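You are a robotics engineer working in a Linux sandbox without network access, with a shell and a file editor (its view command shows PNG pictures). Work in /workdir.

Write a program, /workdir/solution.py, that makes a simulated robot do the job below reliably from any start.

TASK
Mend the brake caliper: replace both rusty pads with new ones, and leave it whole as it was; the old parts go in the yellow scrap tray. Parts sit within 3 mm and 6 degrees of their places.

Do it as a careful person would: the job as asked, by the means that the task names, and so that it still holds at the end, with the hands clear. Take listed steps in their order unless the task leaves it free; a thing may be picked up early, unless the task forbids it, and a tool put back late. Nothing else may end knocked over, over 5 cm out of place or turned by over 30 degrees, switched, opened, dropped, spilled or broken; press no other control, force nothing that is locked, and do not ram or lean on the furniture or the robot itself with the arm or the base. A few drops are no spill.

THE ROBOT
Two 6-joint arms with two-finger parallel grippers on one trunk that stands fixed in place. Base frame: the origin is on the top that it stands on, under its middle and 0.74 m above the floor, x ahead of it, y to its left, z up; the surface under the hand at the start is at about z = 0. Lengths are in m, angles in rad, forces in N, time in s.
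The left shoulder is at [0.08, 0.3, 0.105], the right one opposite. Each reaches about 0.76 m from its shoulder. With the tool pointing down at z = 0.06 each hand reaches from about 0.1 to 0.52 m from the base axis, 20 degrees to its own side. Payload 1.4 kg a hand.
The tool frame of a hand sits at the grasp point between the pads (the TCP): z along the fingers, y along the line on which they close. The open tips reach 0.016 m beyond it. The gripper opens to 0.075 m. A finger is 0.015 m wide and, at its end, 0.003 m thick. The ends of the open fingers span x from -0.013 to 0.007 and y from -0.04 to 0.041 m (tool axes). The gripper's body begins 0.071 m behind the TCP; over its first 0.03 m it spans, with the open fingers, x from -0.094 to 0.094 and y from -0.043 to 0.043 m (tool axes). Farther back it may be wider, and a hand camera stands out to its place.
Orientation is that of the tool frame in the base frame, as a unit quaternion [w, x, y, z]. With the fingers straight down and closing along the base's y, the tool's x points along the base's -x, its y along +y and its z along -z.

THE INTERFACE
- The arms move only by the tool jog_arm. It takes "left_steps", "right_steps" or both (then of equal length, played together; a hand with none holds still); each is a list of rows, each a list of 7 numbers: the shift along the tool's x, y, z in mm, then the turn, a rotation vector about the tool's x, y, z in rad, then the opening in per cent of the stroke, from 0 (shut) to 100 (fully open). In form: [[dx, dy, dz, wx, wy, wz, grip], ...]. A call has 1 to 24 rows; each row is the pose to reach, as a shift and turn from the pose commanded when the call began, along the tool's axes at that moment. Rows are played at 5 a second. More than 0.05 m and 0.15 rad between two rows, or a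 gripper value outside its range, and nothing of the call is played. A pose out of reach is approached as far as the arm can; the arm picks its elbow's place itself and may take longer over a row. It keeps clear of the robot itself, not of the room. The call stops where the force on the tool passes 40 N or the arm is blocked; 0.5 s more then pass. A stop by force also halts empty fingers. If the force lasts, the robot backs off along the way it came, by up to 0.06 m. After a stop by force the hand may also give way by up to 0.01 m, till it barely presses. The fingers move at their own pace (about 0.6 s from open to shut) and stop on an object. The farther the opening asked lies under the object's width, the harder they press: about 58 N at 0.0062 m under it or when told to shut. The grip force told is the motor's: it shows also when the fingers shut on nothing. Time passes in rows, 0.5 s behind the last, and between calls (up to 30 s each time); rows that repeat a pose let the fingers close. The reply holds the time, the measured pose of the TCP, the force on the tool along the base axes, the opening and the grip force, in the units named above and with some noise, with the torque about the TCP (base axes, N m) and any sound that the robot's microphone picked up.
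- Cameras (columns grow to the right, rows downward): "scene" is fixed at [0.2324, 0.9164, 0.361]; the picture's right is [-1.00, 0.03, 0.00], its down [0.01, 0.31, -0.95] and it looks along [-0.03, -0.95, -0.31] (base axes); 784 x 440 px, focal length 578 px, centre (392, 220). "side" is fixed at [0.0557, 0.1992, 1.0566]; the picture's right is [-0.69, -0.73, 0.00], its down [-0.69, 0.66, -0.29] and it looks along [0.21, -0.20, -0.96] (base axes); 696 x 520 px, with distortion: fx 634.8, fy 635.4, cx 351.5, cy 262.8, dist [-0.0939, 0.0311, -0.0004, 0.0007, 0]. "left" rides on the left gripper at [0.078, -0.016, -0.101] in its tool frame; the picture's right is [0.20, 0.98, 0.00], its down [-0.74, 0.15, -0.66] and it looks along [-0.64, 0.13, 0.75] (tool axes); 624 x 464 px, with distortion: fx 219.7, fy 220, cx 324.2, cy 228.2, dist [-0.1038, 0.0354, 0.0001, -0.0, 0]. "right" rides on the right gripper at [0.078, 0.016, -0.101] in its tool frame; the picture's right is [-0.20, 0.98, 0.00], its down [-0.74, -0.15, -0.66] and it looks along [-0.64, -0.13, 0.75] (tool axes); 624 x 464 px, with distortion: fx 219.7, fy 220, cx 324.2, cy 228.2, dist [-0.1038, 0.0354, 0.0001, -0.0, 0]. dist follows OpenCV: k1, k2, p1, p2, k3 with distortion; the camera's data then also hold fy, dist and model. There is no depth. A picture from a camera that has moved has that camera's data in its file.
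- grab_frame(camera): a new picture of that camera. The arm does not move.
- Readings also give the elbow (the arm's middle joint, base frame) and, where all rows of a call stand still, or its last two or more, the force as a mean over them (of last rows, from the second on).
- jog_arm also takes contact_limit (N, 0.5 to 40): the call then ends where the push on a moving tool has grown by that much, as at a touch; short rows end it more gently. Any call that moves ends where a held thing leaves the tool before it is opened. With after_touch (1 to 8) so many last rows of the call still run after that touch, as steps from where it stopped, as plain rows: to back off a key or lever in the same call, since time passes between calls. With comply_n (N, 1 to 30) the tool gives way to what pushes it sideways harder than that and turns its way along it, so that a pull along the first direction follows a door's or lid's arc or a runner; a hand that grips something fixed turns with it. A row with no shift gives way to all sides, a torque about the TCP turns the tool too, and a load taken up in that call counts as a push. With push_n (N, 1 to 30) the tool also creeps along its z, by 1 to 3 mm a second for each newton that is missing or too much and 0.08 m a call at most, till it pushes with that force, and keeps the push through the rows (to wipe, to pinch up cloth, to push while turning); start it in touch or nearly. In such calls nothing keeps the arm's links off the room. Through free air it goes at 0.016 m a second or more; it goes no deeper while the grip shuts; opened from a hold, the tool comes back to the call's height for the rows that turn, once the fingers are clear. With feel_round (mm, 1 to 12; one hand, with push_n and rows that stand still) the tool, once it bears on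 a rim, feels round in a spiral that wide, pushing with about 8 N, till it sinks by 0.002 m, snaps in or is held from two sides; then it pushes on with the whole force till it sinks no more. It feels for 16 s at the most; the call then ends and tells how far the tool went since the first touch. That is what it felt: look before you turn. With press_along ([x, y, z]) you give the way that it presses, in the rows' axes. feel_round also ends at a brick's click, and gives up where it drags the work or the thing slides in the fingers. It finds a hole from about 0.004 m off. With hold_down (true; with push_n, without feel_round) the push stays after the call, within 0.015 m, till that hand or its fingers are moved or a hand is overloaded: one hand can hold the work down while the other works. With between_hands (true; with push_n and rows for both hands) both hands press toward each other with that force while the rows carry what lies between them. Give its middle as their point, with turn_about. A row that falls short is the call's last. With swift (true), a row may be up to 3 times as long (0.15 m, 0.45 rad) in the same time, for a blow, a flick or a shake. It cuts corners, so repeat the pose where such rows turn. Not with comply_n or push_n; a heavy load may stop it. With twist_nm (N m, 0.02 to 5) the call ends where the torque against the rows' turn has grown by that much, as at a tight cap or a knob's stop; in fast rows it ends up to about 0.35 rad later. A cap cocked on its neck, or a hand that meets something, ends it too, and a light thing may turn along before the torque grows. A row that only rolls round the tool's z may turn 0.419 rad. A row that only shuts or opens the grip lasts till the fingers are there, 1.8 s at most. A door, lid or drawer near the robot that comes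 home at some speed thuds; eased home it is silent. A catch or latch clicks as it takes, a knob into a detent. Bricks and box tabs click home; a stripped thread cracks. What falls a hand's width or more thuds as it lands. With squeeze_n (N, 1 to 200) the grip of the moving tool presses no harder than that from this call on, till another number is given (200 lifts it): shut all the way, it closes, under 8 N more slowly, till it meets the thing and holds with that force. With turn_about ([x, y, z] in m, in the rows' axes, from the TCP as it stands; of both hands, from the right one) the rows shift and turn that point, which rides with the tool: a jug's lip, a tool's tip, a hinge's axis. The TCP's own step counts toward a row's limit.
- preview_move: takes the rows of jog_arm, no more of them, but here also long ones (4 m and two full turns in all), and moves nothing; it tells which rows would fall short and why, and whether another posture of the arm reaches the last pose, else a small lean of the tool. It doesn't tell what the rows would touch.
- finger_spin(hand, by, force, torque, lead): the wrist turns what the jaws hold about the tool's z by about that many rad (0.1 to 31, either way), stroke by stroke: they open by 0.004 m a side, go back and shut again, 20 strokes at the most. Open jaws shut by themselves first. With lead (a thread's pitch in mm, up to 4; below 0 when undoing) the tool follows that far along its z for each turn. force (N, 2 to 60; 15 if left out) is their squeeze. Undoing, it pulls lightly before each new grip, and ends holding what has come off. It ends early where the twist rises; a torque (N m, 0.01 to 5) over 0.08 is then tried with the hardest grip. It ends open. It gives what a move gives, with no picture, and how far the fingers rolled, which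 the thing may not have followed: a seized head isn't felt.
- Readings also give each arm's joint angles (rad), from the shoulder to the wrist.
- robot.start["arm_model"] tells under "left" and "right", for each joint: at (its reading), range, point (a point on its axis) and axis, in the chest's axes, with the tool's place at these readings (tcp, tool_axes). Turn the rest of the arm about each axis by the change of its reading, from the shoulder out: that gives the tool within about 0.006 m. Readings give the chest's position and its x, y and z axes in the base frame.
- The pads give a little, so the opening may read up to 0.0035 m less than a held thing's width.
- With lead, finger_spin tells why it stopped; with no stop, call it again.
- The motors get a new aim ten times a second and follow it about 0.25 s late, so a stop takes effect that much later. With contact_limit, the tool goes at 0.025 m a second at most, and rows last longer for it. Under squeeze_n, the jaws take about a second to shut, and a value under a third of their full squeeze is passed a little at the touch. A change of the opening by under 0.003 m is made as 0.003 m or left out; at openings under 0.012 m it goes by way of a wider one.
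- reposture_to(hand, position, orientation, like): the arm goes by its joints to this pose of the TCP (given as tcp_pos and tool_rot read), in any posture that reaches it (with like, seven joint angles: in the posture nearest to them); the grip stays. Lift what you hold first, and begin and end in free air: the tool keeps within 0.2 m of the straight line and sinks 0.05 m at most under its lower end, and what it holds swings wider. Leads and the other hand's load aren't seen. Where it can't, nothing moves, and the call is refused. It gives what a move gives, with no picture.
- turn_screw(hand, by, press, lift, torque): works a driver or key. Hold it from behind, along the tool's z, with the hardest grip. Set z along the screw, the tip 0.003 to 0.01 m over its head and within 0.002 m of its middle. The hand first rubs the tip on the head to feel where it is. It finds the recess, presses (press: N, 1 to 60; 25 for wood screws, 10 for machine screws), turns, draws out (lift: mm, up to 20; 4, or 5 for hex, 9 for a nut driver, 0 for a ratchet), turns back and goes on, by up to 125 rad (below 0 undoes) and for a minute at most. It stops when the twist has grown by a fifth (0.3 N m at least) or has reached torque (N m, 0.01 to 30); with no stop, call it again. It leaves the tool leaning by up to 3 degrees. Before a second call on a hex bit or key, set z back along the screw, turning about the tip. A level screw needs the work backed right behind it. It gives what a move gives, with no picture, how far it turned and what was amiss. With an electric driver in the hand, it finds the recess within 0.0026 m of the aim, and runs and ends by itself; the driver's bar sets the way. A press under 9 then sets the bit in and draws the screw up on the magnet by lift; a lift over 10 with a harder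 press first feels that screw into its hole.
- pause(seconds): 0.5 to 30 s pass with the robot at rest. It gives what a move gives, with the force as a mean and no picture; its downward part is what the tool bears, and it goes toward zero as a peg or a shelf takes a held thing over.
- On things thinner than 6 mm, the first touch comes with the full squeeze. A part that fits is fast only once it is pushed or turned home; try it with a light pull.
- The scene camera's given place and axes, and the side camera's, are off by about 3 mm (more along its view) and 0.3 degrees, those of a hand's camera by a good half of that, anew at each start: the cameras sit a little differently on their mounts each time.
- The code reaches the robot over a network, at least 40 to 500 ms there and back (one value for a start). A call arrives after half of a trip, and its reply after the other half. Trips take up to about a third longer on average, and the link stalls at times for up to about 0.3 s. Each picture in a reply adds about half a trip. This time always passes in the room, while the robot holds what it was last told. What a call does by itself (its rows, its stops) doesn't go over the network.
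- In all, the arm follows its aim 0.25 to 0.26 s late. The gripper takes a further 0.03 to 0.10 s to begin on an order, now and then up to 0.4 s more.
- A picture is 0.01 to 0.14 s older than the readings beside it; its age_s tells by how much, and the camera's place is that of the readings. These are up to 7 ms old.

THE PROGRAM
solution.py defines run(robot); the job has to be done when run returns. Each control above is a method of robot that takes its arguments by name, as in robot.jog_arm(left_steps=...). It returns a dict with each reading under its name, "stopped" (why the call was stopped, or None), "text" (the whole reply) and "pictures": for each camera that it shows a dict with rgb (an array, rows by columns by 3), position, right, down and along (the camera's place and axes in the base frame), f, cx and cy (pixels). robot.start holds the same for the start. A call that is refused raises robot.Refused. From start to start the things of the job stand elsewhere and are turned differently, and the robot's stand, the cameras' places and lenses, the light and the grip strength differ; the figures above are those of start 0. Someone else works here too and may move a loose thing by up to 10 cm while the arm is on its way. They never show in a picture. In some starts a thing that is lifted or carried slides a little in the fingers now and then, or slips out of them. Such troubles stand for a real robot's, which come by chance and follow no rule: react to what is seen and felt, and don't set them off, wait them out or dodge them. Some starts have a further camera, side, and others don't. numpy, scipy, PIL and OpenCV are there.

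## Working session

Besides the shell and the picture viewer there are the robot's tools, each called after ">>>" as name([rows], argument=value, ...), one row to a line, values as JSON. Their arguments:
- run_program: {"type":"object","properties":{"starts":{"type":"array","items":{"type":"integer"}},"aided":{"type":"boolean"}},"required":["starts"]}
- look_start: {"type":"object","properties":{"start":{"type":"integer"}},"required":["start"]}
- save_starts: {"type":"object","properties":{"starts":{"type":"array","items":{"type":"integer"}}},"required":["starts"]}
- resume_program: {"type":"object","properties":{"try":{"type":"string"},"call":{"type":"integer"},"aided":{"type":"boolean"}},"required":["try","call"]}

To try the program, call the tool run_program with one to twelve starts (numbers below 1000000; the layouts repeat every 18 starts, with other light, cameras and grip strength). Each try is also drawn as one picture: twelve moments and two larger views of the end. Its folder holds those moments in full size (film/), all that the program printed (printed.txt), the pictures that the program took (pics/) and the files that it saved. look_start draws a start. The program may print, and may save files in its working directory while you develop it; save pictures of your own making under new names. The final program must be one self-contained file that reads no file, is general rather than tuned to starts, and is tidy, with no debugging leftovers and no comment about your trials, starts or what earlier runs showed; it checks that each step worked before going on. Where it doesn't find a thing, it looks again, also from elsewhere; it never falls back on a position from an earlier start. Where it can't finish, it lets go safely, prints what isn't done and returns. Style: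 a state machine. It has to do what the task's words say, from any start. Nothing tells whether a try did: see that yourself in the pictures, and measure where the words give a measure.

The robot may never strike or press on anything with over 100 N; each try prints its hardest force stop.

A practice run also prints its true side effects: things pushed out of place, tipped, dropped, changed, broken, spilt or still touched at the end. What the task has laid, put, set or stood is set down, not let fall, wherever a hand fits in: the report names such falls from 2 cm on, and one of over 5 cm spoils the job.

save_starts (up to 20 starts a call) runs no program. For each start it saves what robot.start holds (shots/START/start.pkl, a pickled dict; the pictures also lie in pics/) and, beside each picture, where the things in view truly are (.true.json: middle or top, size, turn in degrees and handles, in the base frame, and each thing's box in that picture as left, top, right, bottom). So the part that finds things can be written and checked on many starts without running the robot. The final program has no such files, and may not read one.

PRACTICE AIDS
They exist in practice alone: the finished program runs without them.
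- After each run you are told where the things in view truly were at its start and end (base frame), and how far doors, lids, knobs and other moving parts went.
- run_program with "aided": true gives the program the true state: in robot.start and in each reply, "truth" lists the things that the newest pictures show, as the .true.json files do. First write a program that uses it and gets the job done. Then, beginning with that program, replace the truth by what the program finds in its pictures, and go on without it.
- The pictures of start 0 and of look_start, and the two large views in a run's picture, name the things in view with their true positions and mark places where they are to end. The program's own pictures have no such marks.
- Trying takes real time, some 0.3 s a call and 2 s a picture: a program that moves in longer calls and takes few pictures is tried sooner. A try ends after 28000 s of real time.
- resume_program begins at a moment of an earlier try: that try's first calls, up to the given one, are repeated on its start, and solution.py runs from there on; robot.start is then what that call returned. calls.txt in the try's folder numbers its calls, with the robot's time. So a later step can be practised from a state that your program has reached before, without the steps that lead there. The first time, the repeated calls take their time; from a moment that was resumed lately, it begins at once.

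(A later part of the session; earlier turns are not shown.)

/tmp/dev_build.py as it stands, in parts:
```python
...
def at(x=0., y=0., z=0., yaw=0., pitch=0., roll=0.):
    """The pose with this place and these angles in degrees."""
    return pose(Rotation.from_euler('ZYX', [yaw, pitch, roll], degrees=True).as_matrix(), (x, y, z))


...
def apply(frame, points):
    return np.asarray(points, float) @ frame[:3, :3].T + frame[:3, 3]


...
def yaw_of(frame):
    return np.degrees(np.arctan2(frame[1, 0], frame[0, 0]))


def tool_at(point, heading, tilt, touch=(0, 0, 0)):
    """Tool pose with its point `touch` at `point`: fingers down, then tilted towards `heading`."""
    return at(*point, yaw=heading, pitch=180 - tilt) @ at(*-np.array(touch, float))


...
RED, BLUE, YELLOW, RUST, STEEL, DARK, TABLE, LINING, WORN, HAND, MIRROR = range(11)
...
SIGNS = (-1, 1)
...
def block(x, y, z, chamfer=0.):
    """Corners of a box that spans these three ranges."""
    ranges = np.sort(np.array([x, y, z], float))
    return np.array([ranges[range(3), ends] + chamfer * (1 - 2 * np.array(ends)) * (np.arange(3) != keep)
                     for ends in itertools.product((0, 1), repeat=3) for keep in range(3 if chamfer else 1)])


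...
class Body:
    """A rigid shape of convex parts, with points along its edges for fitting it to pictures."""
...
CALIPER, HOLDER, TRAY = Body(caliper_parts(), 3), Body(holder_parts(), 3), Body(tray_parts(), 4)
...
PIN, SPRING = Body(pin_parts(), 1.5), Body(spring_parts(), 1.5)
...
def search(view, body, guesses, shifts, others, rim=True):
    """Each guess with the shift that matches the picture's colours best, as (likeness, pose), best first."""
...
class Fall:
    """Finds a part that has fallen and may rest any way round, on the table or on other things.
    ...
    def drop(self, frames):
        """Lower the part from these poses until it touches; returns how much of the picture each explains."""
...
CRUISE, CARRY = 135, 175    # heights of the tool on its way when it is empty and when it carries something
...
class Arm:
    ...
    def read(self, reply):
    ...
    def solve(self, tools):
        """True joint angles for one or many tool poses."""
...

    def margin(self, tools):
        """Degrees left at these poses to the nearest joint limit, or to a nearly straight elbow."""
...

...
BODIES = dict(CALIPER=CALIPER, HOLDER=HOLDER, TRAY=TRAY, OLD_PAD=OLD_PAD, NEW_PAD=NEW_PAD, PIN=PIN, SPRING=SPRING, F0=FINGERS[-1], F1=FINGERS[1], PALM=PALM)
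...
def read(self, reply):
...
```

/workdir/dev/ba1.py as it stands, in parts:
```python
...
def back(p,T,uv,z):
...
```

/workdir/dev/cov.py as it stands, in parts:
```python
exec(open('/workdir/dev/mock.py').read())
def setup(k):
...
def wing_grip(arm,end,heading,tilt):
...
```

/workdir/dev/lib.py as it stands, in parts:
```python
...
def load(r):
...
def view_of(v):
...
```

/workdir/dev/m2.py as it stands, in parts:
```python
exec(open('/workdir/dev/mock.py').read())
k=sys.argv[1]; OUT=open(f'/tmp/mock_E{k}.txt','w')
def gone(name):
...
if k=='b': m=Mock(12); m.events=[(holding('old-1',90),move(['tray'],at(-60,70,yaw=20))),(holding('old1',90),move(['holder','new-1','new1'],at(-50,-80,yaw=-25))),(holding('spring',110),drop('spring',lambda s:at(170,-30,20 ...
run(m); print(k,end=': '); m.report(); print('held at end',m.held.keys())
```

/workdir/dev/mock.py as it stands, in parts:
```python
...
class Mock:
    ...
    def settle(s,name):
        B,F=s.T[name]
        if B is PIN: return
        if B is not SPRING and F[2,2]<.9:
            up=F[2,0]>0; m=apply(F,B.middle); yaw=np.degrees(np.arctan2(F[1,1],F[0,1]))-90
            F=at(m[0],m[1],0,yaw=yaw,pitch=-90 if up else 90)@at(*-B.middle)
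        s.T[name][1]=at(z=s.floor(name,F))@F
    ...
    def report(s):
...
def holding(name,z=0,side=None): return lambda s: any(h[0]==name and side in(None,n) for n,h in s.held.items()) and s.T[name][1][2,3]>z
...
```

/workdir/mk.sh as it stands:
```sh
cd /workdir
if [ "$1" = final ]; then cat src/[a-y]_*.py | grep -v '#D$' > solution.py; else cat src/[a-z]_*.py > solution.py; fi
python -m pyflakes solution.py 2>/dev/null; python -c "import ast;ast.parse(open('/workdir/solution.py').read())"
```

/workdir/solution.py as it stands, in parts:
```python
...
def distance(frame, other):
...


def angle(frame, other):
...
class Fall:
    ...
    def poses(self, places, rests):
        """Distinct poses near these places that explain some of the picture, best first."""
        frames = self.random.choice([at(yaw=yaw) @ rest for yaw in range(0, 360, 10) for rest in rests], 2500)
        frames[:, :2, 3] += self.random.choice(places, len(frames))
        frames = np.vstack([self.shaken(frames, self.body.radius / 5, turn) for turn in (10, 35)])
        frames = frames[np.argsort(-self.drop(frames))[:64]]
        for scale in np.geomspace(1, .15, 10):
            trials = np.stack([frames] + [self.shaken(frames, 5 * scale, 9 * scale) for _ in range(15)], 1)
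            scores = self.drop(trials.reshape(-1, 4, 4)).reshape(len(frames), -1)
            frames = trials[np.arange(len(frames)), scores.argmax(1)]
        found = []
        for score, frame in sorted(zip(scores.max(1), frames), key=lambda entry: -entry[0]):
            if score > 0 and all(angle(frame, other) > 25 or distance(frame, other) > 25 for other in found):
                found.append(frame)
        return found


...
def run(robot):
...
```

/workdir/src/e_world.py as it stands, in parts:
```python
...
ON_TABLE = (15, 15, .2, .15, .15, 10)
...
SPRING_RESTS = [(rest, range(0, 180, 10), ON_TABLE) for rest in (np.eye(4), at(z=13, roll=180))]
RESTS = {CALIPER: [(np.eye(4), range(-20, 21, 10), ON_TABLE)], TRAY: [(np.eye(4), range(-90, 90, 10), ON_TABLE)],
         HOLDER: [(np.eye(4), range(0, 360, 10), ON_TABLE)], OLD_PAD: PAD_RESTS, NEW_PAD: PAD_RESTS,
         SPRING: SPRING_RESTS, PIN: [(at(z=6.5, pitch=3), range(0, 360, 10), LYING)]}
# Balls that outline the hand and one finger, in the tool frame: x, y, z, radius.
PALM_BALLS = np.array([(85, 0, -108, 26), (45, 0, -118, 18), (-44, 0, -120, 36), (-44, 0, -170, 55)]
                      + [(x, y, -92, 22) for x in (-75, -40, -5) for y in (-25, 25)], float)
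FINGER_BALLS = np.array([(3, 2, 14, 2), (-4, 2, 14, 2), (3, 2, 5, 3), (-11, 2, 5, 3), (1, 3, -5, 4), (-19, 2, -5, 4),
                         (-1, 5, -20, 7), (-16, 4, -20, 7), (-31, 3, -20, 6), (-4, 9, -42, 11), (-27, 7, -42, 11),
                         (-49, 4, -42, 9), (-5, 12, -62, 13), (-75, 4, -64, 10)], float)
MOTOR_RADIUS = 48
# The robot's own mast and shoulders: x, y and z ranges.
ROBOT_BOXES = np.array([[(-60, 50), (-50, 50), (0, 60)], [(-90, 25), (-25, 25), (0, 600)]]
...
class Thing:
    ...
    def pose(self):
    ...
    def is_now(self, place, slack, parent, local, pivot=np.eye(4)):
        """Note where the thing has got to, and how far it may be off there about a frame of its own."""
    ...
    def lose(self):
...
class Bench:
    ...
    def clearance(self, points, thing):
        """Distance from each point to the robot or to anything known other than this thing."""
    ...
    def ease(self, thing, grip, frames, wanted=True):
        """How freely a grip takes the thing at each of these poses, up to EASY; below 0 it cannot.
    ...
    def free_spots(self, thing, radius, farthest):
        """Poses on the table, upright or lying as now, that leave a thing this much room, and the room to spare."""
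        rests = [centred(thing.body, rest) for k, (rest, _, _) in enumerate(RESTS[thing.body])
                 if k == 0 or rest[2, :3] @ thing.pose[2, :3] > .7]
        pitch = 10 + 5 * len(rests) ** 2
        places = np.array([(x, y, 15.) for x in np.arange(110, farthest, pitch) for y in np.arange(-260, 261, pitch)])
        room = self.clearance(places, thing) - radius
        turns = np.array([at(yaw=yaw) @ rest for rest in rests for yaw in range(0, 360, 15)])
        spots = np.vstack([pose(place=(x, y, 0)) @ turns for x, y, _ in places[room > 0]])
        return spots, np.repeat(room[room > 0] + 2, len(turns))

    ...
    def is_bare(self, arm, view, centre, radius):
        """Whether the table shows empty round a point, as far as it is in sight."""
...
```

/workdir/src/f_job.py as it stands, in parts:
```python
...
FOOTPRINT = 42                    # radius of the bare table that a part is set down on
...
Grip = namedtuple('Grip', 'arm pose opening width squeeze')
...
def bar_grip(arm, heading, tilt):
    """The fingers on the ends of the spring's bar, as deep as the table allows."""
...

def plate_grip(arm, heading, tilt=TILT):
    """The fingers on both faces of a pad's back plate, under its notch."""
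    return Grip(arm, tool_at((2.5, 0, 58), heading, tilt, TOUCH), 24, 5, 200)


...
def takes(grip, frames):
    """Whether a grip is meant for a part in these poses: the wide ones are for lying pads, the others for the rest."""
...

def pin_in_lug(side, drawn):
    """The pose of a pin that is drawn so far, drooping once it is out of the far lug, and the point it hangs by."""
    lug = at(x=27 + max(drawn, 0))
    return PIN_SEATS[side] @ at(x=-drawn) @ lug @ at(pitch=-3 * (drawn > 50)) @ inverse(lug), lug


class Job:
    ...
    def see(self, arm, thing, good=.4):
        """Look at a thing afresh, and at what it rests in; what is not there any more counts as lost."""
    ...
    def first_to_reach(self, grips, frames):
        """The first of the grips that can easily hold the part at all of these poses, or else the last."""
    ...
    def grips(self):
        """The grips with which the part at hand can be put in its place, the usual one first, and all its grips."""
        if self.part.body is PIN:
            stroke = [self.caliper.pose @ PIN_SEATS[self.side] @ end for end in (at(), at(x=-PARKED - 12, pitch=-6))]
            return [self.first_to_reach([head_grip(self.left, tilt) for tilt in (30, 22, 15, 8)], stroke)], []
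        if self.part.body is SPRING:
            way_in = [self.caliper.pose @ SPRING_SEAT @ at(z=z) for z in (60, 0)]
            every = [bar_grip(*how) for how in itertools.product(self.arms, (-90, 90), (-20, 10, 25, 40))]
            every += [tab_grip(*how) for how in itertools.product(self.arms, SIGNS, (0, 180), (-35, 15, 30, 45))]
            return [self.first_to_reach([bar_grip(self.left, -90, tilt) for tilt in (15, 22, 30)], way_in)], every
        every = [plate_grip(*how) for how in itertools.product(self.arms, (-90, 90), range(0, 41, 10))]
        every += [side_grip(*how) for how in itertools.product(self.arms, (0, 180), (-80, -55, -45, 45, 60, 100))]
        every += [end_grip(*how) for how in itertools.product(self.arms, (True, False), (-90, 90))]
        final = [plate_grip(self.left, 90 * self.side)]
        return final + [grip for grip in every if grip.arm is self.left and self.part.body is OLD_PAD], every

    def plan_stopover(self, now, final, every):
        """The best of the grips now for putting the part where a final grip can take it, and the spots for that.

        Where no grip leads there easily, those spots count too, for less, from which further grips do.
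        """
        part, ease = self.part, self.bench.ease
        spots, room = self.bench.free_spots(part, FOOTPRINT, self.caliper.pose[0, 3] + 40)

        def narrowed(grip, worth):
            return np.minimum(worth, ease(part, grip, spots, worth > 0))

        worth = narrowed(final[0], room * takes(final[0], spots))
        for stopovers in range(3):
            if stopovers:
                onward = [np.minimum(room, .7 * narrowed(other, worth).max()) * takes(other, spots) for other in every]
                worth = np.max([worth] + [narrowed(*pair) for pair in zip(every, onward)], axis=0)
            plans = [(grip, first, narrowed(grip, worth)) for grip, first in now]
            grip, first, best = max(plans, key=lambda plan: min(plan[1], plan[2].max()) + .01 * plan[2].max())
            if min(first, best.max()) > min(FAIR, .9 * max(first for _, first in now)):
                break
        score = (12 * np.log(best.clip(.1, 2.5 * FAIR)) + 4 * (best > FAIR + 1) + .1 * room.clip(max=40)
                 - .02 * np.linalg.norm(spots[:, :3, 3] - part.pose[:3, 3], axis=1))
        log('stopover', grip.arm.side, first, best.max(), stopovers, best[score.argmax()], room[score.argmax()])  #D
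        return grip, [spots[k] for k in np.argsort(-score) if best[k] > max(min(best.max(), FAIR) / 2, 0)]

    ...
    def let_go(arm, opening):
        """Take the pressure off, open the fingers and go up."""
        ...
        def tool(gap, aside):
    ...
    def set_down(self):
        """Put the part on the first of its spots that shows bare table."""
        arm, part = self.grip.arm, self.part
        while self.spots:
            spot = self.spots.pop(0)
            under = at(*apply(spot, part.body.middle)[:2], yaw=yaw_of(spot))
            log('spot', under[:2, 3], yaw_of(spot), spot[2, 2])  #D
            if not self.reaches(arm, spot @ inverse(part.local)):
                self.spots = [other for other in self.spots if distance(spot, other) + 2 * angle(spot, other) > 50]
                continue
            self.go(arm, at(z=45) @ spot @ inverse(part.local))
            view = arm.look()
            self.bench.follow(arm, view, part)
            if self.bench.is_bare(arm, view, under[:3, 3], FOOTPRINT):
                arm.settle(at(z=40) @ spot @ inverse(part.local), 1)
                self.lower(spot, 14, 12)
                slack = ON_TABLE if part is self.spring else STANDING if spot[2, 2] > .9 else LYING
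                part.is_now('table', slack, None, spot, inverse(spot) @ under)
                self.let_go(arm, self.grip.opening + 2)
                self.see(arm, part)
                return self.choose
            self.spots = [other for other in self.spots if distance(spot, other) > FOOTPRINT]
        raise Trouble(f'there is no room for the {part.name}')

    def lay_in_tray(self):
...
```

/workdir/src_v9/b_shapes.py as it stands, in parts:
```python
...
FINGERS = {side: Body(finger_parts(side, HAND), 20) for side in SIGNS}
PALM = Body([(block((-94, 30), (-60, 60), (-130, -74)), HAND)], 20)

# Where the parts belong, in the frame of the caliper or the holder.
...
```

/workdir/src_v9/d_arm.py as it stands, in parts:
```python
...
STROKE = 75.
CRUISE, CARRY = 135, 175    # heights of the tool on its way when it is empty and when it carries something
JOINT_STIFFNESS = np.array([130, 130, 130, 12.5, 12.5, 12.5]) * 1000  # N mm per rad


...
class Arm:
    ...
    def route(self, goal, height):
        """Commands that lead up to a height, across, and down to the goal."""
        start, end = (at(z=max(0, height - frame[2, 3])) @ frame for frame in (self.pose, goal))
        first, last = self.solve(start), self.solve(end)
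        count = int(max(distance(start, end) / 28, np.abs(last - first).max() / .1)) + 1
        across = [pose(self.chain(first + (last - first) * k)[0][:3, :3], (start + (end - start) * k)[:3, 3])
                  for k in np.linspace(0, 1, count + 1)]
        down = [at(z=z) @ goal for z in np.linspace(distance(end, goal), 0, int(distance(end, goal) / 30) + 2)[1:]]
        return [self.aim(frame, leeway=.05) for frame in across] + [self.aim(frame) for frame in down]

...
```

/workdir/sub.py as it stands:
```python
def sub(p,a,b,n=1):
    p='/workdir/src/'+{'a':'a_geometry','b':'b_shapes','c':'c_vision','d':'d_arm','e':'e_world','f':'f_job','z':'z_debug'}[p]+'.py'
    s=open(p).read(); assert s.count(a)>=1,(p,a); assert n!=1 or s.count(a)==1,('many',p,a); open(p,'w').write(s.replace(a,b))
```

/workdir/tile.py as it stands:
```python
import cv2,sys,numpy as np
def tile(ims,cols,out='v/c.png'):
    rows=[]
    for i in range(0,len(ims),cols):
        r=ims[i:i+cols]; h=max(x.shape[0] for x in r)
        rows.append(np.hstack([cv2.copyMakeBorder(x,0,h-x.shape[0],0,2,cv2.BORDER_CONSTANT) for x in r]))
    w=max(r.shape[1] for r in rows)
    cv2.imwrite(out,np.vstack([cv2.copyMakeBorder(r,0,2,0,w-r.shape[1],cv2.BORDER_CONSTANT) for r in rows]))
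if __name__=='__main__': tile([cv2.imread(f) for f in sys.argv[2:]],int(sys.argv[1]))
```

```bash
cd /workdir && python - <<'EOF'
exec(open('/workdir/sub.py').read())
sub('e',"""RESTS = {CALIPER""","""# The spring on the tip of one wing, leaning so that it falls on its feet.
TIPPING = [at(0, -19 * s, 32, roll=68 * s) for s in SIGNS]
RESTS = {CALIPER""")
sub('e','''        """Poses on the table, upright or lying as now, that leave a thing this much room, and the room to spare."""
''','''        """Poses on the table, upright or lying as now, that leave a thing this much room, and the room to spare."""
''')
sub('e',"""        pitch = 10 + 5 * len(rests) ** 2
""","""        rests += TIPPING * (thing.body is SPRING and bool(thing.pose[2, 2] < .5))
        pitch = 15 if len(rests) == 1 else 30
""")
sub('f',"""def plate_grip(""",'''def wing_grip(arm, end, heading, tilt):
    """The fingers on the edges of one wing of the spring, which lies on its back."""
    return Grip(arm, at(0, 25 * end, 1, pitch=180) @ tool_at((0, 0, 0), heading, tilt, (-1, 0, 8)), 34, 20, 20)


def plate_grip(''')
sub('f',"""def pin_in_lug(""",'''def tips(frames):
    """Whether a part that is let go in these poses tips over."""
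    return abs(frames[..., 2, 2] - .5) < .3


def pin_in_lug(''')
sub('f',"""            return [self.first_to_reach([bar_grip(""","""            every += [wing_grip(*how) for how in itertools.product(self.arms, SIGNS, (-90, 90), (10, 30, 45))]
            return [self.first_to_reach([bar_grip(""")
sub('f',"""        worth = narrowed(final[0], room * takes(final[0], spots))
""","""        worth = np.where(tips(spots), room, narrowed(final[0], room * takes(final[0], spots)))
""")
sub('f',"""            if self.bench.is_bare(arm, view, under[:3, 3], FOOTPRINT):
""","""            if tips(spot) or self.bench.is_bare(arm, view, under[:3, 3], FOOTPRINT):
""")
sub('f',"""                self.let_go(arm, self.grip.opening + 2)
                self.see(arm, part)
""","""                self.let_go(arm, self.grip.opening + 2)
                if tips(spot):
                    part.lose()
                else:
                    self.see(arm, part)
""")
# the hand's outline moves to the shapes, and routes allow for a hand that hangs low
s=open('/workdir/src/e_world.py').read()
a=s.index('# Balls that outline the hand'); b=s.index('MOTOR_RADIUS = 48\n')+len('MOTOR_RADIUS = 48\n')
blk=s[a:b]; open('/workdir/src/e_world.py','w').write(s[:a]+s[b:])
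sub('b',"""PALM = Body([(block((-94, 30), (-60, 60), (-130, -74)), HAND)], 20)
""","""PALM = Body([(block((-94, 30), (-60, 60), (-130, -74)), HAND)], 20)
"""+blk)
sub('d','''        """Commands that lead up to a height, across, and down to the goal."""
        start, end = (at(z=max(0, height - frame[2, 3])) @ frame for frame in (self.pose, goal))
''','''        """Commands that lead up to a height, or higher if the hand hangs low, across, and down to the goal."""
        def aloft(tool):
            hang = max((balls[:, 3] - balls[:, :3] @ tool[2, :3]).max() for balls in (PALM_BALLS, FINGER_BALLS))
            return at(z=max(height, OVERHEAD + hang, tool[2, 3]) - tool[2, 3]) @ tool

        start, end = aloft(self.pose), aloft(goal)
''')
sub('d',"""CRUISE, CARRY = 135, 175    # heights of the tool on its way when it is empty and when it carries something
""","""CRUISE, CARRY = 135, 175    # heights of the tool on its way when it is empty and when it carries something
OVERHEAD = 116              # and the least height of any part of the hand
""")
s=open('/workdir/dev/mock.py').read()
s=s.replace("""        if B is not SPRING and F[2,2]<.9:""","""        if B is SPRING and abs(F[2,2])<.95:
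            m=apply(F,B.middle); F=at(m[0],m[1],0,yaw=yaw_of(F),roll=0 if F[2,2]>0 else 180)
        if B is not SPRING and F[2,2]<.9:""")
open('/workdir/dev/mock.py','w').write(s)
EOF
cat > dev/x2.py <<'EOF'
exec(open('/workdir/dev/cov.py').read().split('def tab_grip')[0])
OUT=sys.stdout
rng=np.random.default_rng(int(sys.argv[1]))
for t in range(6):
    k=rng.integers(18); m,j=setup(k); sp=j.spring; j.part=sp; j.goal='seated'; j.side=0
    while True:
        p=np.array([rng.uniform(130,400),m.C[1,3]+rng.uniform(-220,170),10.])
        if j.bench.clearance(p[None],sp)[0]>38: break
    sp.is_now('table',ON_TABLE,None,at(p[0],p[1],0,yaw=rng.uniform(0,180))@at(z=13,roll=180))
    print('---',k,p.round(),(p-m.C[:3,3]).round(),round(yaw_of(sp.pose)))
    for n in range(4):
        t0=time.time(); final,every=j.grips()
        rated=[(g,j.bench.ease(sp,g,sp.pose[None],takes(g,sp.pose))[0]) for g in final+every]; rated=[e for e in rated if e[1]>0]
        if not rated: print('no grip'); break
        g,spots=j.plan_stopover(rated,final,every)
        if not spots: print('no spot'); break
        T=spots[0]@g.pose
        print('  tilt',round(np.degrees(np.arccos(abs(g.pose[2,2])))),len(spots),spots[0][:3,3].round(),round(spots[0][2,2],2),'margin',g.arm.margin(T).round(),'J',np.degrees(g.arm.solve(T)).round(),round(time.time()-t0,1),'s')
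        if tips(spots[0]): break
        sp.is_now('table',ON_TABLE,None,spots[0])
EOF
nproc; for i in 1 2; do python dev/x2.py $i > /tmp/x2_$i.txt 2>&1 & done; wait; cat /tmp/x2_1.txt /tmp/x2_2.txt
```

```text
2
--- 8 [387. -64.  10.] [ 127. -164.   10.] 171
stopover left 7.21 4.51 2 4.51 36.69
  tilt 45 57 [ 277. -183.   32.] 0.37 margin 13.0 J [45. 62. 59. 59. 23. 91.] 7.0 s
--- 9 [390. 113.  10.] [130.  63.  10.] 97
stopover left 1.85 3.16 1 3.16 52.36
  tilt 10 89 [ 140. -110.   13.] -1.0 margin 27.0 J [ 84.  37.  78.  61.  81. -66.] 5.7 s
stopover right 7.21 4.51 2 4.51 52.36
  tilt 45 143 [135. -92.  32.] 0.37 margin 9.0 J [ 13.  -6. 166.  24.  23.  86.] 13.7 s
--- 16 [173. 308.  10.] [-187.  158.   10.] 93
no grip
--- 4 [378. 202.  10.] [118. 102.  10.] 159
stopover left 16.13 3.16 2 3.16 83.69
  tilt 10 238 [170. -80.  13.] -1.0 margin 30.0 J [ 79.  32.  87.  58.  81. -71.] 10.6 s
stopover right 7.21 4.51 2 4.51 67.38
  tilt 45 243 [165. -92.  32.] 0.37 margin 17.0 J [ 11.   3. 158.  29.  23.  79.] 11.0 s
--- 1 [196. 180.  10.] [-164.   80.   10.] 38
no grip
--- 11 [ 354. -146.   10.] [  44. -196.   10.] 149
stopover right 7.21 4.51 2 4.51 44.63
  tilt 45 118 [ 325. -212.   32.] 0.37 margin 22.0 J [-23.  19. 138.  41.  24.  71.] 10.5 s
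--- 15 [211. 248.  10.] [-149.   98.   10.] 17
stopover left 4.68 4.51 2 4.51 61.64
  tilt 45 312 [156.  90.  32.] 0.37 margin 9.0 J [119.  -7. 166.  18. 157. -93.] 26.0 s
--- 4 [181. -98.  10.] [ -79. -198.   10.] 49
stopover left 19.41 3.16 2 3.16 67.38
  tilt 10 236 [ 170. -110.   13.] -1.0 margin 23.0 J [ 77.  37.  79.  65. 100.  92.] 10.6 s
stopover right 7.21 4.51 2 4.51 67.38
  tilt 45 243 [165. -92.  32.] 0.37 margin 17.0 J [ 11.   3. 158.  29.  23.  79.] 10.7 s
--- 3 [ 282. -211.   10.] [ -28. -161.   10.] 78
stopover right 7.21 4.51 2 4.51 14.08
  tilt 45 129 [ 270. -214.   32.] 0.37 margin 12.0 J [-32.  -3. 163.  25.  23.  84.] 13.6 s
--- 11 [181. -35.  10.] [-129.  -85.   10.] 92
stopover left 13.63 3.16 2 3.16 50.0
  tilt 10 220 [140. -20.  13.] -1.0 margin 42.0 J [ 77.  21. 102.  46.  88. -12.] 10.0 s
stopover right 7.21 4.51 2 4.51 27.08
  tilt 45 118 [126. -70.  32.] 0.37 margin 19.0 J [125.   5. 156.  30. 157. -78.] 10.1 s
--- 12 [158. -91.  10.] [-152. -141.   10.] 159
stopover left 13.51 3.16 2 3.16 54.87
  tilt 10 320 [140. -80.  13.] -1.0 margin 35.0 J [77. 34. 84. 53. 93. 16.] 12.6 s
stopover right 7.21 4.51 2 4.51 52.36
  tilt 45 182 [135. -92.  32.] 0.37 margin 9.0 J [ 13.  -6. 166.  24.  23.  85.] 13.0 s
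--- 16 [271.  14.  10.] [ -89. -136.   10.] 18
stopover left 10.18 3.16 2 3.16 140.0
  tilt 10 738 [230. -20.  13.] -1.0 margin 17.0 J [ 56.  22. 102.  59. 100. 101.] 25.9 s
stopover right 7.21 4.51 2 4.51 140.0
  tilt 45 711 [225. -32.  32.] 0.37 margin 9.0 J [ 23.  11. 149.   2.  24. 109.] 24.9 s
```

```bash
cd /workdir && grep -c 'found.*fallen' runs/*/out.txt | grep -v ':0'; cat > dev/x3.py <<'EOF'
exec(open('/workdir/dev/lib.py').read())
import re
for f in sorted(glob.glob('/workdir/runs/0[34]*/out.txt')):
    L=open(f).read().split('\n'); r=f.split('/')[3]; V=None; last=None
    for i,l in enumerate(L):
        if l.startswith('found') and 'fallen' in l:
            m=next(re.match(r'  #(\d+) n(\d+)',x) for x in L[i-1::-1] if re.match(r'  #(\d+) n(\d+)',x))
            key=np.array(re.search(r'\[(\S+) (\S+) (\S+)',l).groups(),float)
            if last is not None and np.linalg.norm(key-last)<4: continue
            last=key
            if V is None: V,N=load(r)
            if int(m.group(2))>=len(N): continue
            n=N[int(m.group(2))]; view=view_of(V[n['view']]); others=[(BODIES[b],T) for b,T in n['others'] if b]
            B=BODIES[n['body']]; F=Fall(view,n['camera'],B,others); W=(n['camera']@n['pose'])[None].copy(); z=W[0,2,3]
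            F.ground=lambda p: p[...,2]
            s=F.drop(W)[0]*np.linalg.norm(apply(n['pose'],B.middle))**2/len(F.points)
            nxt=next((x for x in L[i+1:] if x.startswith(('grasp','TROUBLE'))),'')
            print(r[-8:],r[:3],f"#{n['view']} {s:.3f} q{n['q']:.2f}",l[6:70],'->',nxt[:45])
EOF
python dev/x3.py
```

```text
runs/025_start14/out.txt:2
runs/025_start9/out.txt:2
runs/032_start129/out.txt:6
runs/041_start200/out.txt:6
runs/041_start202/out.txt:11
runs/041_start204/out.txt:10
runs/041_start205/out.txt:1
runs/041_start209/out.txt:6
runs/042_start307/out.txt:1
start129 032 #56 0.192 q0.75 new pad fallen [120.9 -88.1 -0.3 -16.0 -2.3 -171.6] [] -> grasp new pad 4.7 [0.8 -0.5 -0.0 -0.3 0.4 -0.
start129 032 #60 0.254 q0.91 new pad fallen [124.1 -67.2 16.8 122.2 15.1 -120.8] [] -> grasp new pad 67.6 [0.1 -0.5 0.4 -0.0 0.1 -0.
start129 032 #98 0.186 q0.85 new pad fallen [215.0 -252.1 1.0 101.0 -42.4 101.9] [] -> grasp new pad 42.4 [-0.1 0.4 0.4 -0.0 -0.2 0.
start129 032 #105 0.201 q0.69 new pad fallen [183.8 -135.7 2.4 61.9 -66.2 87.0] [] -> TROUBLE the hand does not get down to the new
start129 032 #115 0.210 q0.71 new pad fallen [176.6 -130.6 18.0 93.4 -64.6 72.6] [] -> TROUBLE the new pad is not where it was []
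start129 032 #119 0.213 q0.74 new pad fallen [180.7 -129.2 8.5 87.3 -67.1 77.1] [] -> grasp new pad 61.6 [-0.0 0.6 -0.4 -0.0 -0.1 -
start200 041 #34 0.167 q0.61 spring fallen [210.1 97.4 7.0 2.8 -37.4 27.4] [] -> TROUBLE the spring is not where it was []
start200 041 #38 0.191 q0.64 spring fallen [206.1 97.3 1.2 -1.7 11.9 28.8] [] -> TROUBLE the spring is not where it was []
start200 041 #44 0.148 q0.68 spring fallen [210.9 87.9 20.7 -0.8 -76.0 31.8] [([-148, 144, 6] -> TROUBLE there is no way to take the spring [(
start200 041 #50 0.198 q0.60 spring fallen [210.7 90.8 4.0 1.8 16.9 34.4] [([-148, 144, 6], 1 -> TROUBLE the spring is not where it was [([-14
start200 041 #54 0.136 q0.65 spring fallen [208.3 87.3 20.1 -1.8 -74.4 31.7] [([-148, 144, 6] -> TROUBLE there is no way to take the spring [(
start202 041 #44 0.002 q0.88 spring fallen [204.9 129.8 28.7 17.7 -65.6 -18.0] [([7, -171, 19 -> TROUBLE there is no way to take the spring [(
start202 041 #50 0.094 q0.76 spring fallen [268.8 -65.6 12.0 1.3 -28.3 28.8] [([7, -171, 19], -> grasp spring 13.8 [0.8 1.0 -0.7 0.2 -0.2 0.4]
start202 041 #69 0.018 q0.62 spring fallen [187.5 63.8 41.3 69.4 -0.7 0.8] [([-55, -123, 12], -> TROUBLE there is no way to take the spring [(
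start202 041 #71 0.009 q0.60 spring fallen [189.2 52.7 43.9 -103.5 -81.3 74.5] [([-55, -123,  -> TROUBLE there is no way to take the spring [(
start202 041 #75 -0.001 q0.54 spring fallen [317.8 69.5 33.9 110.2 41.2 115.9] [([-55, -123, 1 -> TROUBLE there is no way to take the spring [(
start202 041 #83 0.005 q0.93 spring fallen [304.7 -124.9 35.3 -93.9 -66.0 93.2] [([-55, -123, -> TROUBLE there is no way to take the spring [(
start202 041 #91 0.018 q0.58 spring fallen [191.5 53.3 43.3 -104.3 -84.3 73.0] [([-55, -123,  -> TROUBLE there is no way to take the spring [(
start202 041 #96 0.027 q0.87 spring fallen [175.7 -5.6 32.5 15.5 79.9 96.0] [([-55, -123, 12] -> TROUBLE there is no way to take the spring [(
start202 041 #98 0.009 q0.88 spring fallen [187.0 54.7 46.0 -93.7 -71.2 80.4] [([-55, -123, 1 -> TROUBLE there is no way to take the spring [(
start202 041 #107 0.001 q0.62 spring fallen [261.0 22.7 20.9 57.9 -49.2 73.5] [([-55, -123, 12 -> TROUBLE there is no way to take the spring [(
start204 041 #29 0.200 q0.95 spring fallen [332.1 121.3 87.1 -15.2 2.2 4.5] [([-25, 23, 94],  -> grasp spring 13.6 [0.8 -0.3 -0.6 0.2 0.2 0.1]
start204 041 #54 0.215 q0.65 spring fallen [124.7 54.2 -0.1 -1.5 7.1 59.4] [([-228, -45, 6],  -> TROUBLE the spring is not where it was [([-22
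start204 041 #59 0.162 q0.56 spring fallen [113.6 64.6 17.8 24.6 24.8 52.4] [([-228, -45, 6], -> TROUBLE the spring is not where it was [([-22
start204 041 #72 0.187 q0.60 spring fallen [124.9 51.1 7.3 -23.0 24.9 61.7] [([-228, -45, 6], -> TROUBLE the spring is not where it was [([-22
start204 041 #85 0.131 q0.59 spring fallen [140.5 84.5 27.7 55.3 -1.6 -19.1] [([-228, -45, 6] -> TROUBLE the spring is not where it was [([-22
start204 041 #101 0.233 q0.67 spring fallen [123.9 53.5 1.6 -6.3 12.7 59.7] [([-228, -45, 6],  -> TROUBLE the spring is not where it was [([-22
start204 041 #124 0.142 q0.57 spring fallen [115.3 59.7 11.1 11.7 16.9 57.6] [([-228, -45, 6], -> grasp spring 49.0 [0.8 -0.6 -0.0 0.3 -0.2 0.1
start205 041 #30 0.244 q0.94 spring fallen [346.6 150.7 85.8 1.6 -17.5 1.1] [([-5, -1, 92], - -> grasp spring 49.6 [-0.0 0.1 -0.5 0.2 0.2 -0.1
start209 041 #30 0.089 q0.64 spring fallen [169.6 4.1 -0.6 2.5 -2.8 40.2] [] -> TROUBLE the spring is not where it was []
start209 041 #32 -0.000 q0.68 spring fallen [258.5 -8.3 26.3 15.2 -70.8 54.2] [] -> TROUBLE there is no way to take the spring []
start209 041 #33 -0.002 q0.54 spring fallen [258.9 12.2 50.5 10.4 -70.5 54.5] [] -> TROUBLE there is no way to take the spring []
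start209 041 #34 -0.003 q0.76 spring fallen [257.2 -17.5 22.8 38.7 -36.2 76.1] [] -> TROUBLE there is no way to take the spring []
start209 041 #35 0.004 q0.67 spring fallen [258.3 8.5 47.0 12.9 -68.2 56.4] [] -> TROUBLE there is no way to take the spring []
start209 041 #36 0.045 q0.87 spring fallen [172.5 20.4 30.5 55.1 43.8 -0.0] [] -> TROUBLE the spring is not where it was []
start307 042 #57 0.189 q0.75 new pad fallen [390.1 -68.4 3.3 -79.0 -42.2 -93.7] [] -> grasp new pad 61.6 [0.2 -0.6 -0.4 0.2 0.2 -0.
```

```bash
cd /workdir && python - <<'EOF'
exec(open('/workdir/sub.py').read())
sub('c','''        """Distinct poses near these places that explain some of the picture, best first."""''','''        """Distinct poses near these places where a fair share of the part's skin shows, best first."""''')
sub('c',"""            if score > 0 and all(angle(""","""            share = score * distance(frame, self.camera) ** 2 / len(self.points)
            if share > .06 and all(angle(""")
EOF
cat > dev/m3.py <<'EOF'
exec(open('/workdir/dev/mock.py').read())
k=sys.argv[1]; OUT=open(f'/tmp/mock_E{k}.txt','w')
m=Mock(12); m.events=[(holding('spring',110),drop('spring',lambda s:at(170,-30,20,yaw=40,roll=180)))]
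run(m); print(k,end=': '); m.report(); print('held at end',m.held.keys())
EOF
(time python dev/m3.py c) 2>&1 | tail -8; grep -E '^==|found|stopover|TROUBLE|^grasp|^spot' /tmp/mock_Ec.txt | grep -A40 'seat_pad new pad 1' | cut -c1-140; sh mk.sh && cat dev/drop_spring.py >> solution.py
```

```text
Trouble: something slipped out of the left hand.
Both pads are replaced, and the caliper is whole again.
c: spring 0.1 0; pin-1 0.4 0; old-1 [ 18. -52.  12.]; new-1 0.1 0; pin1 0.4 0; old1 [18. 52. 12.]; new1 0.3 0; 344 calls 95 pics 583 /tmp/mock_Ec.txt
held at end dict_keys([])

real	3m41.500s
user	4m13.215s
sys	0m21.231s
== seat_pad new pad 1 348.6
== take spring 0 376.8
stopover left 7.22 4.51 2 4.51 67.38
grasp spring 19.75 [0.2 -0.1 0.0 -0.0 0.0 0.1]
== set_down spring 0 386.8
spot [ 195.26 -110.  ] -90.0 0.37
== look_for spring 0 409.6
found spring table [194.8 -110.1 -0.0 0.0 0.0 -90.0] []
== take spring 0 427.4
stopover right 19.44 18.21 0 18.21 67.38
grasp spring 49.75 [-0.0 0.0 0.1 -0.0 0.0 0.0]
== set_down spring 0 443.6
spot [ 170. -110.] 45.0 1.0
== take spring 0 464.0
grasp spring 50.0 [-0.1 0.0 0.2 -0.0 0.0 -0.0]
== seat_spring spring 0 488.4
== take pin -1 506.0
grasp pin 12.5 [0.3 -0.1 -0.2 0.0 -0.1 -0.0]
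== press_pin pin -1 512.0
== check_home pin -1 535.8
== take pin 1 540.4
grasp pin 12.5 [0.3 -0.1 -0.3 -0.0 -0.2 -0.0]
== press_pin pin 1 549.2
== check_home pin 1 573.0
== withdraw pin 1 577.6
== report pin 1 582.6
```

>>> run_program(starts=[200,209,205,204,202,213], aided=true)

```text
start 200: the program ran to its end; ended at 930 s after 567 calls; force stops 0; side effects: none; picture: runs/044_start200/film.png
truly, at the start (base frame, m): new blue pad middle [0.358, -0.265, 0.043], turned -84.0 degrees; new blue pad middle [0.428, -0.258, 0.043], turned -84.0 degrees; pad spring middle [0.36, -0.05, 0.087], turned -90.0 degrees; pad pin middle [0.352, -0.026, 0.087], turned -90.0 degrees; pad pin middle [0.352, -0.074, 0.087], turned -90.0 degrees; rusty pad middle [0.346, -0.05, 0.063], turned -90.0 degrees; rusty pad middle [0.374, -0.05, 0.063], turned 90.0 degrees; scrap top [0.32, 0.205, 0.004], turned -90.0 degrees; pad holder middle [0.393, -0.261, 0.013], turned -84.0 degrees; yellow scrap tray middle [0.32, 0.205, 0.014], turned -90.0 degrees; leaflet middle [0.595, 0.104, 0.133], turned -86.0 degrees; brake pad box middle [0.67, 0.44, 0.038], turned -86.0 degrees; brake fluid bottle middle [0.68, -0.47, 0.088], turned -90.0 degrees; copper grease can middle [0.67, -0.57, 0.108], turned -105.0 degrees
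truly, at the end (base frame, m): new blue pad middle [0.358, -0.265, 0.043], turned -84.0 degrees; new blue pad middle [0.428, -0.258, 0.043], turned -84.0 degrees; pad spring middle [0.36, -0.051, 0.087], turned 90.0 degrees; pad pin middle [0.283, -0.025, 0.084], turned -90.0 degrees; pad pin middle [0.281, -0.074, 0.084], turned -89.0 degrees; rusty pad middle [0.346, -0.05, 0.063], turned -90.0 degrees; rusty pad middle [0.374, -0.05, 0.063], turned 90.0 degrees; scrap top [0.32, 0.205, 0.004], turned -90.0 degrees; pad holder middle [0.393, -0.261, 0.013], turned -84.0 degrees; yellow scrap tray middle [0.32, 0.205, 0.014], turned -90.0 degrees; copper grease can middle [0.67, -0.57, 0.108], turned -105.0 degrees
Trouble: dropped.
Trouble: dropped.
Trouble: dropped.
Trouble: dropped.
Trouble: dropped.
Trouble: dropped.
Trouble: dropped.
Trouble: dropped.
Both pads are replaced, and the caliper is whole again.

start 209: the program ran to its end; ended at 713 s after 425 calls; force stops 1, the hardest at 40 N; side effects: none; picture: runs/044_start209/film.png
truly, at the start (base frame, m): new blue pad middle [0.202, -0.158, 0.043], turned -52.0 degrees; new blue pad middle [0.258, -0.115, 0.043], turned -52.0 degrees; pad spring middle [0.31, 0.05, 0.087], turned -90.0 degrees; pad pin middle [0.302, 0.074, 0.087], turned -90.0 degrees; pad pin middle [0.302, 0.026, 0.087], turned -90.0 degrees; rusty pad middle [0.296, 0.05, 0.063], turned -90.0 degrees; rusty pad middle [0.324, 0.05, 0.063], turned 90.0 degrees; scrap top [0.27, 0.305, 0.004], turned -90.0 degrees; yellow scrap tray middle [0.27, 0.305, 0.014], turned -90.0 degrees; leaflet middle [0.545, 0.166, 0.133], turned -96.0 degrees; brake fluid bottle middle [0.63, -0.37, 0.088], turned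 -90.0 degrees; pad holder middle [0.23, -0.136, 0.013], turned -52.0 degrees; copper grease can middle [0.62, -0.47, 0.108], turned -105.0 degrees; brake pad box middle [0.62, 0.54, 0.038], turned -86.0 degrees
truly, at the end (base frame, m): new blue pad middle [0.202, -0.158, 0.043], turned -52.0 degrees; new blue pad middle [0.258, -0.115, 0.043], turned -52.0 degrees; pad spring middle [0.122, 0.076, 0.006], turned -131.0 degrees; pad pin middle [0.233, 0.074, 0.084], turned -89.0 degrees; pad pin middle [0.233, 0.026, 0.084], turned -88.0 degrees; rusty pad middle [0.296, 0.05, 0.063], turned -90.0 degrees; rusty pad middle [0.324, 0.05, 0.063], turned 90.0 degrees; scrap top [0.27, 0.305, 0.004], turned -90.0 degrees; yellow scrap tray middle [0.27, 0.305, 0.014], turned -90.0 degrees; pad holder middle [0.23, -0.136, 0.013], turned -52.0 degrees; brake pad box middle [0.62, 0.54, 0.038], turned -86.0 degrees; copper grease can middle [0.62, -0.47, 0.108], turned -105.0 degrees
Trouble: dropped.
Trouble: dropped.
Trouble: the left hand was stopped: stopped in row 1 (left hand): the force on the tool passed its limit at 40 N (the readings are from after the stop); the commanded pose is now the measured one.
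Not done, as these are not in their places: spring.

start 205: the program ran to its end; ended at 1736 s after 506 calls; force stops 0; side effects: none; picture: runs/044_start205/film.png
truly, at the start (base frame, m): new blue pad middle [0.17, -0.083, 0.043], turned -50.0 degrees; new blue pad middle [0.224, -0.039, 0.043], turned -50.0 degrees; pad spring middle [0.36, 0.15, 0.087], turned -90.0 degrees; pad pin middle [0.352, 0.174, 0.087], turned -90.0 degrees; pad pin middle [0.352, 0.126, 0.087], turned -90.0 degrees; rusty pad middle [0.346, 0.15, 0.063], turned -90.0 degrees; rusty pad middle [0.374, 0.15, 0.063], turned 90.0 degrees; scrap top [0.32, 0.405, 0.004], turned -90.0 degrees; yellow scrap tray middle [0.32, 0.405, 0.014], turned -90.0 degrees; leaflet middle [0.608, 0.173, 0.133], turned -90.0 degrees; copper grease can middle [0.67, -0.37, 0.108], turned -105.0 degrees; brake fluid bottle middle [0.68, -0.27, 0.088], turned -90.0 degrees; pad holder middle [0.197, -0.061, 0.013], turned -50.0 degrees; engine oil bottle middle [0.67, -0.6, 0.112], turned -82.0 degrees; brake pad box middle [0.67, 0.64, 0.038], turned -86.0 degrees
truly, at the end (base frame, m): new blue pad middle [0.17, -0.083, 0.043], turned -50.0 degrees; new blue pad middle [0.224, -0.039, 0.043], turned -50.0 degrees; pad spring middle [0.183, 0.098, 0.025], turned -34.0 degrees; pad pin middle [0.281, 0.174, 0.084], turned -91.0 degrees; pad pin middle [0.281, 0.126, 0.084], turned -91.0 degrees; rusty pad middle [0.346, 0.15, 0.063], turned -90.0 degrees; rusty pad middle [0.374, 0.15, 0.063], turned 90.0 degrees; scrap top [0.32, 0.405, 0.004], turned -90.0 degrees; yellow scrap tray middle [0.32, 0.405, 0.014], turned -90.0 degrees; idler gear middle [0.295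, -0.865, 0.031], turned -86.0 degrees
Trouble: dropped.
Trouble: dropped.
Trouble: the spring is not to be found.
Trouble: the spring is not to be found.
Trouble: the spring is not to be found.
Not done, as these are not in their places: spring.

start 204: the program ran to its end; ended at 655 s after 412 calls; force stops 0; side effects: none; picture: runs/044_start204/film.png
truly, at the start (base frame, m): new blue pad middle [0.25, -0.17, 0.043], turned -66.0 degrees; new blue pad middle [0.314, -0.141, 0.043], turned -66.0 degrees; pad spring middle [0.36, 0.1, 0.087], turned -90.0 degrees; pad pin middle [0.352, 0.124, 0.087], turned -90.0 degrees; pad pin middle [0.352, 0.076, 0.087], turned -90.0 degrees; rusty pad middle [0.346, 0.1, 0.063], turned -90.0 degrees; rusty pad middle [0.374, 0.1, 0.063], turned 90.0 degrees; scrap top [0.32, 0.355, 0.004], turned -90.0 degrees; yellow scrap tray middle [0.32, 0.355, 0.014], turned -90.0 degrees; pad holder middle [0.282, -0.156, 0.013], turned -66.0 degrees; leaflet middle [0.631, 0.219, 0.133], turned -89.0 degrees; brake fluid bottle middle [0.68, -0.32, 0.088], turned -90.0 degrees; copper grease can middle [0.67, -0.42, 0.108], turned -105.0 degrees; brake pad box middle [0.67, 0.59, 0.038], turned -86.0 degrees; engine oil bottle middle [0.67, -0.65, 0.112], turned -82.0 degrees
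truly, at the end (base frame, m): new blue pad middle [0.25, -0.17, 0.043], turned -66.0 degrees; new blue pad middle [0.314, -0.141, 0.043], turned -66.0 degrees; pad spring middle [0.196, 0.207, 0.006], turned -178.0 degrees; pad pin middle [0.282, 0.123, 0.084], turned -86.0 degrees; pad pin middle [0.282, 0.076, 0.084], turned -89.0 degrees; rusty pad middle [0.346, 0.1, 0.063], turned -90.0 degrees; rusty pad middle [0.374, 0.1, 0.063], turned 90.0 degrees; scrap top [0.32, 0.355, 0.004], turned -90.0 degrees; yellow scrap tray middle [0.32, 0.355, 0.014], turned -90.0 degrees; pad holder middle [0.282, -0.156, 0.013], turned -66.0 degrees
Trouble: the spring is not in the fingers as it was.
Trouble: something slipped out of the left hand.
Trouble: dropped.
Trouble: dropped.
Trouble: dropped.
Trouble: there is no way to take the spring.
Trouble: there is no way to take the spring.
Trouble: there is no way to take the spring.
Trouble: there is no way to take the spring.
Trouble: there is no way to take the spring.
Trouble: there is no way to take the spring.
Trouble: there is no way to take the spring.
Trouble: there is no way to take the spring.
Not done, as these are not in their places: spring.

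start 202: the program ran to its end; ended at 1633 s after 482 calls; force stops 0; side effects: none; picture: runs/044_start202/film.png
truly, at the start (base frame, m): new blue pad middle [0.301, -0.082, 0.043], turned -88.0 degrees; new blue pad middle [0.371, -0.08, 0.043], turned -88.0 degrees; pad spring middle [0.26, 0.1, 0.087], turned -90.0 degrees; pad pin middle [0.252, 0.124, 0.087], turned -90.0 degrees; pad pin middle [0.252, 0.076, 0.087], turned -90.0 degrees; rusty pad middle [0.246, 0.1, 0.063], turned -90.0 degrees; rusty pad middle [0.274, 0.1, 0.063], turned 90.0 degrees; scrap top [0.22, 0.355, 0.004], turned -90.0 degrees; yellow scrap tray middle [0.22, 0.355, 0.014], turned -90.0 degrees; leaflet middle [0.464, 0.237, 0.133], turned -83.0 degrees; brake fluid bottle middle [0.58, -0.32, 0.088], turned -90.0 degrees; copper grease can middle [0.57, -0.42, 0.108], turned -105.0 degrees; pad holder middle [0.336, -0.081, 0.013], turned -88.0 degrees; engine oil bottle middle [0.57, -0.65, 0.112], turned -82.0 degrees; brake pad box middle [0.57, 0.59, 0.038], turned -86.0 degrees
truly, at the end (base frame, m): new blue pad middle [0.301, -0.082, 0.043], turned -88.0 degrees; new blue pad middle [0.371, -0.08, 0.043], turned -88.0 degrees; pad spring middle [0.123, -0.169, 0.006], turned 15.0 degrees; pad pin middle [0.182, 0.124, 0.084], turned -90.0 degrees; pad pin middle [0.182, 0.076, 0.084], turned -90.0 degrees; rusty pad middle [0.246, 0.1, 0.063], turned -90.0 degrees; rusty pad middle [0.274, 0.1, 0.063], turned 90.0 degrees; scrap top [0.22, 0.355, 0.004], turned -90.0 degrees; yellow scrap tray middle [0.22, 0.355, 0.014], turned -90.0 degrees; leaflet middle [0.464, 0.237, 0.133], turned -83.0 degrees; copper grease can middle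 [0.57, -0.42, 0.108], turned -105.0 degrees; brake pad box middle [0.57, 0.59, 0.038], turned -86.0 degrees; engine oil bottle middle [0.57, -0.65, 0.112], turned -82.0 degrees; brake fluid bottle middle [0.58, -0.32, 0.088], turned -90.0 degrees
Trouble: dropped.
Trouble: there is no way to take the spring.
Trouble: the spring is not to be found.
Trouble: the spring is not where it was.
Trouble: the spring is not to be found.
Not done, as these are not in their places: spring.

start 213: the program ran to its end; ended at 392 s after 320 calls; force stops 0; side effects: none; picture: runs/044_start213/film.png
truly, at the start (base frame, m): new blue pad middle [0.28, -0.091, 0.043], turned -115.0 degrees; new blue pad middle [0.344, -0.121, 0.043], turned -115.0 degrees; pad spring middle [0.36, 0.15, 0.087], turned -90.0 degrees; pad pin middle [0.352, 0.174, 0.087], turned -90.0 degrees; pad pin middle [0.352, 0.126, 0.087], turned -90.0 degrees; rusty pad middle [0.346, 0.15, 0.063], turned -90.0 degrees; rusty pad middle [0.374, 0.15, 0.063], turned 90.0 degrees; scrap top [0.32, 0.405, 0.004], turned -90.0 degrees; yellow scrap tray middle [0.32, 0.405, 0.014], turned -90.0 degrees; leaflet middle [0.559, 0.136, 0.133], turned -78.0 degrees; pad holder middle [0.312, -0.106, 0.013], turned -115.0 degrees; copper grease can middle [0.67, -0.37, 0.108], turned -105.0 degrees; brake fluid bottle middle [0.68, -0.27, 0.088], turned -90.0 degrees; engine oil bottle middle [0.67, -0.6, 0.112], turned -82.0 degrees; brake pad box middle [0.67, 0.64, 0.038], turned -86.0 degrees
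truly, at the end (base frame, m): new blue pad middle [0.28, -0.091, 0.043], turned -115.0 degrees; new blue pad middle [0.344, -0.121, 0.043], turned -115.0 degrees; pad spring middle [0.21, 0.245, 0.006], turned 60.0 degrees; pad pin middle [0.284, 0.174, 0.084], turned -90.0 degrees; pad pin middle [0.283, 0.126, 0.084], turned -89.0 degrees; rusty pad middle [0.346, 0.15, 0.063], turned -90.0 degrees; rusty pad middle [0.374, 0.15, 0.063], turned 90.0 degrees; scrap top [0.321, 0.405, 0.004], turned -90.0 degrees; yellow scrap tray middle [0.321, 0.405, 0.014], turned -90.0 degrees; idler gear middle [0.295, -0.865, 0.031], turned -86.0 degrees; pad holder middle [0.312, -0.106, 0.013], turned -115.0 degrees
Trouble: dropped.
Trouble: dropped.
Trouble: the hand does not get down to the spring.
Trouble: the hand does not get down to the spring.
Trouble: the hand does not get down to the spring.
Trouble: the hand does not get down to the spring.
Trouble: the hand does not get down to the spring.
Trouble: the hand does not get down to the spring.
Trouble: the hand does not get down to the spring.
Trouble: the hand does not get down to the spring.
Not done, as these are not in their places: spring.
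```

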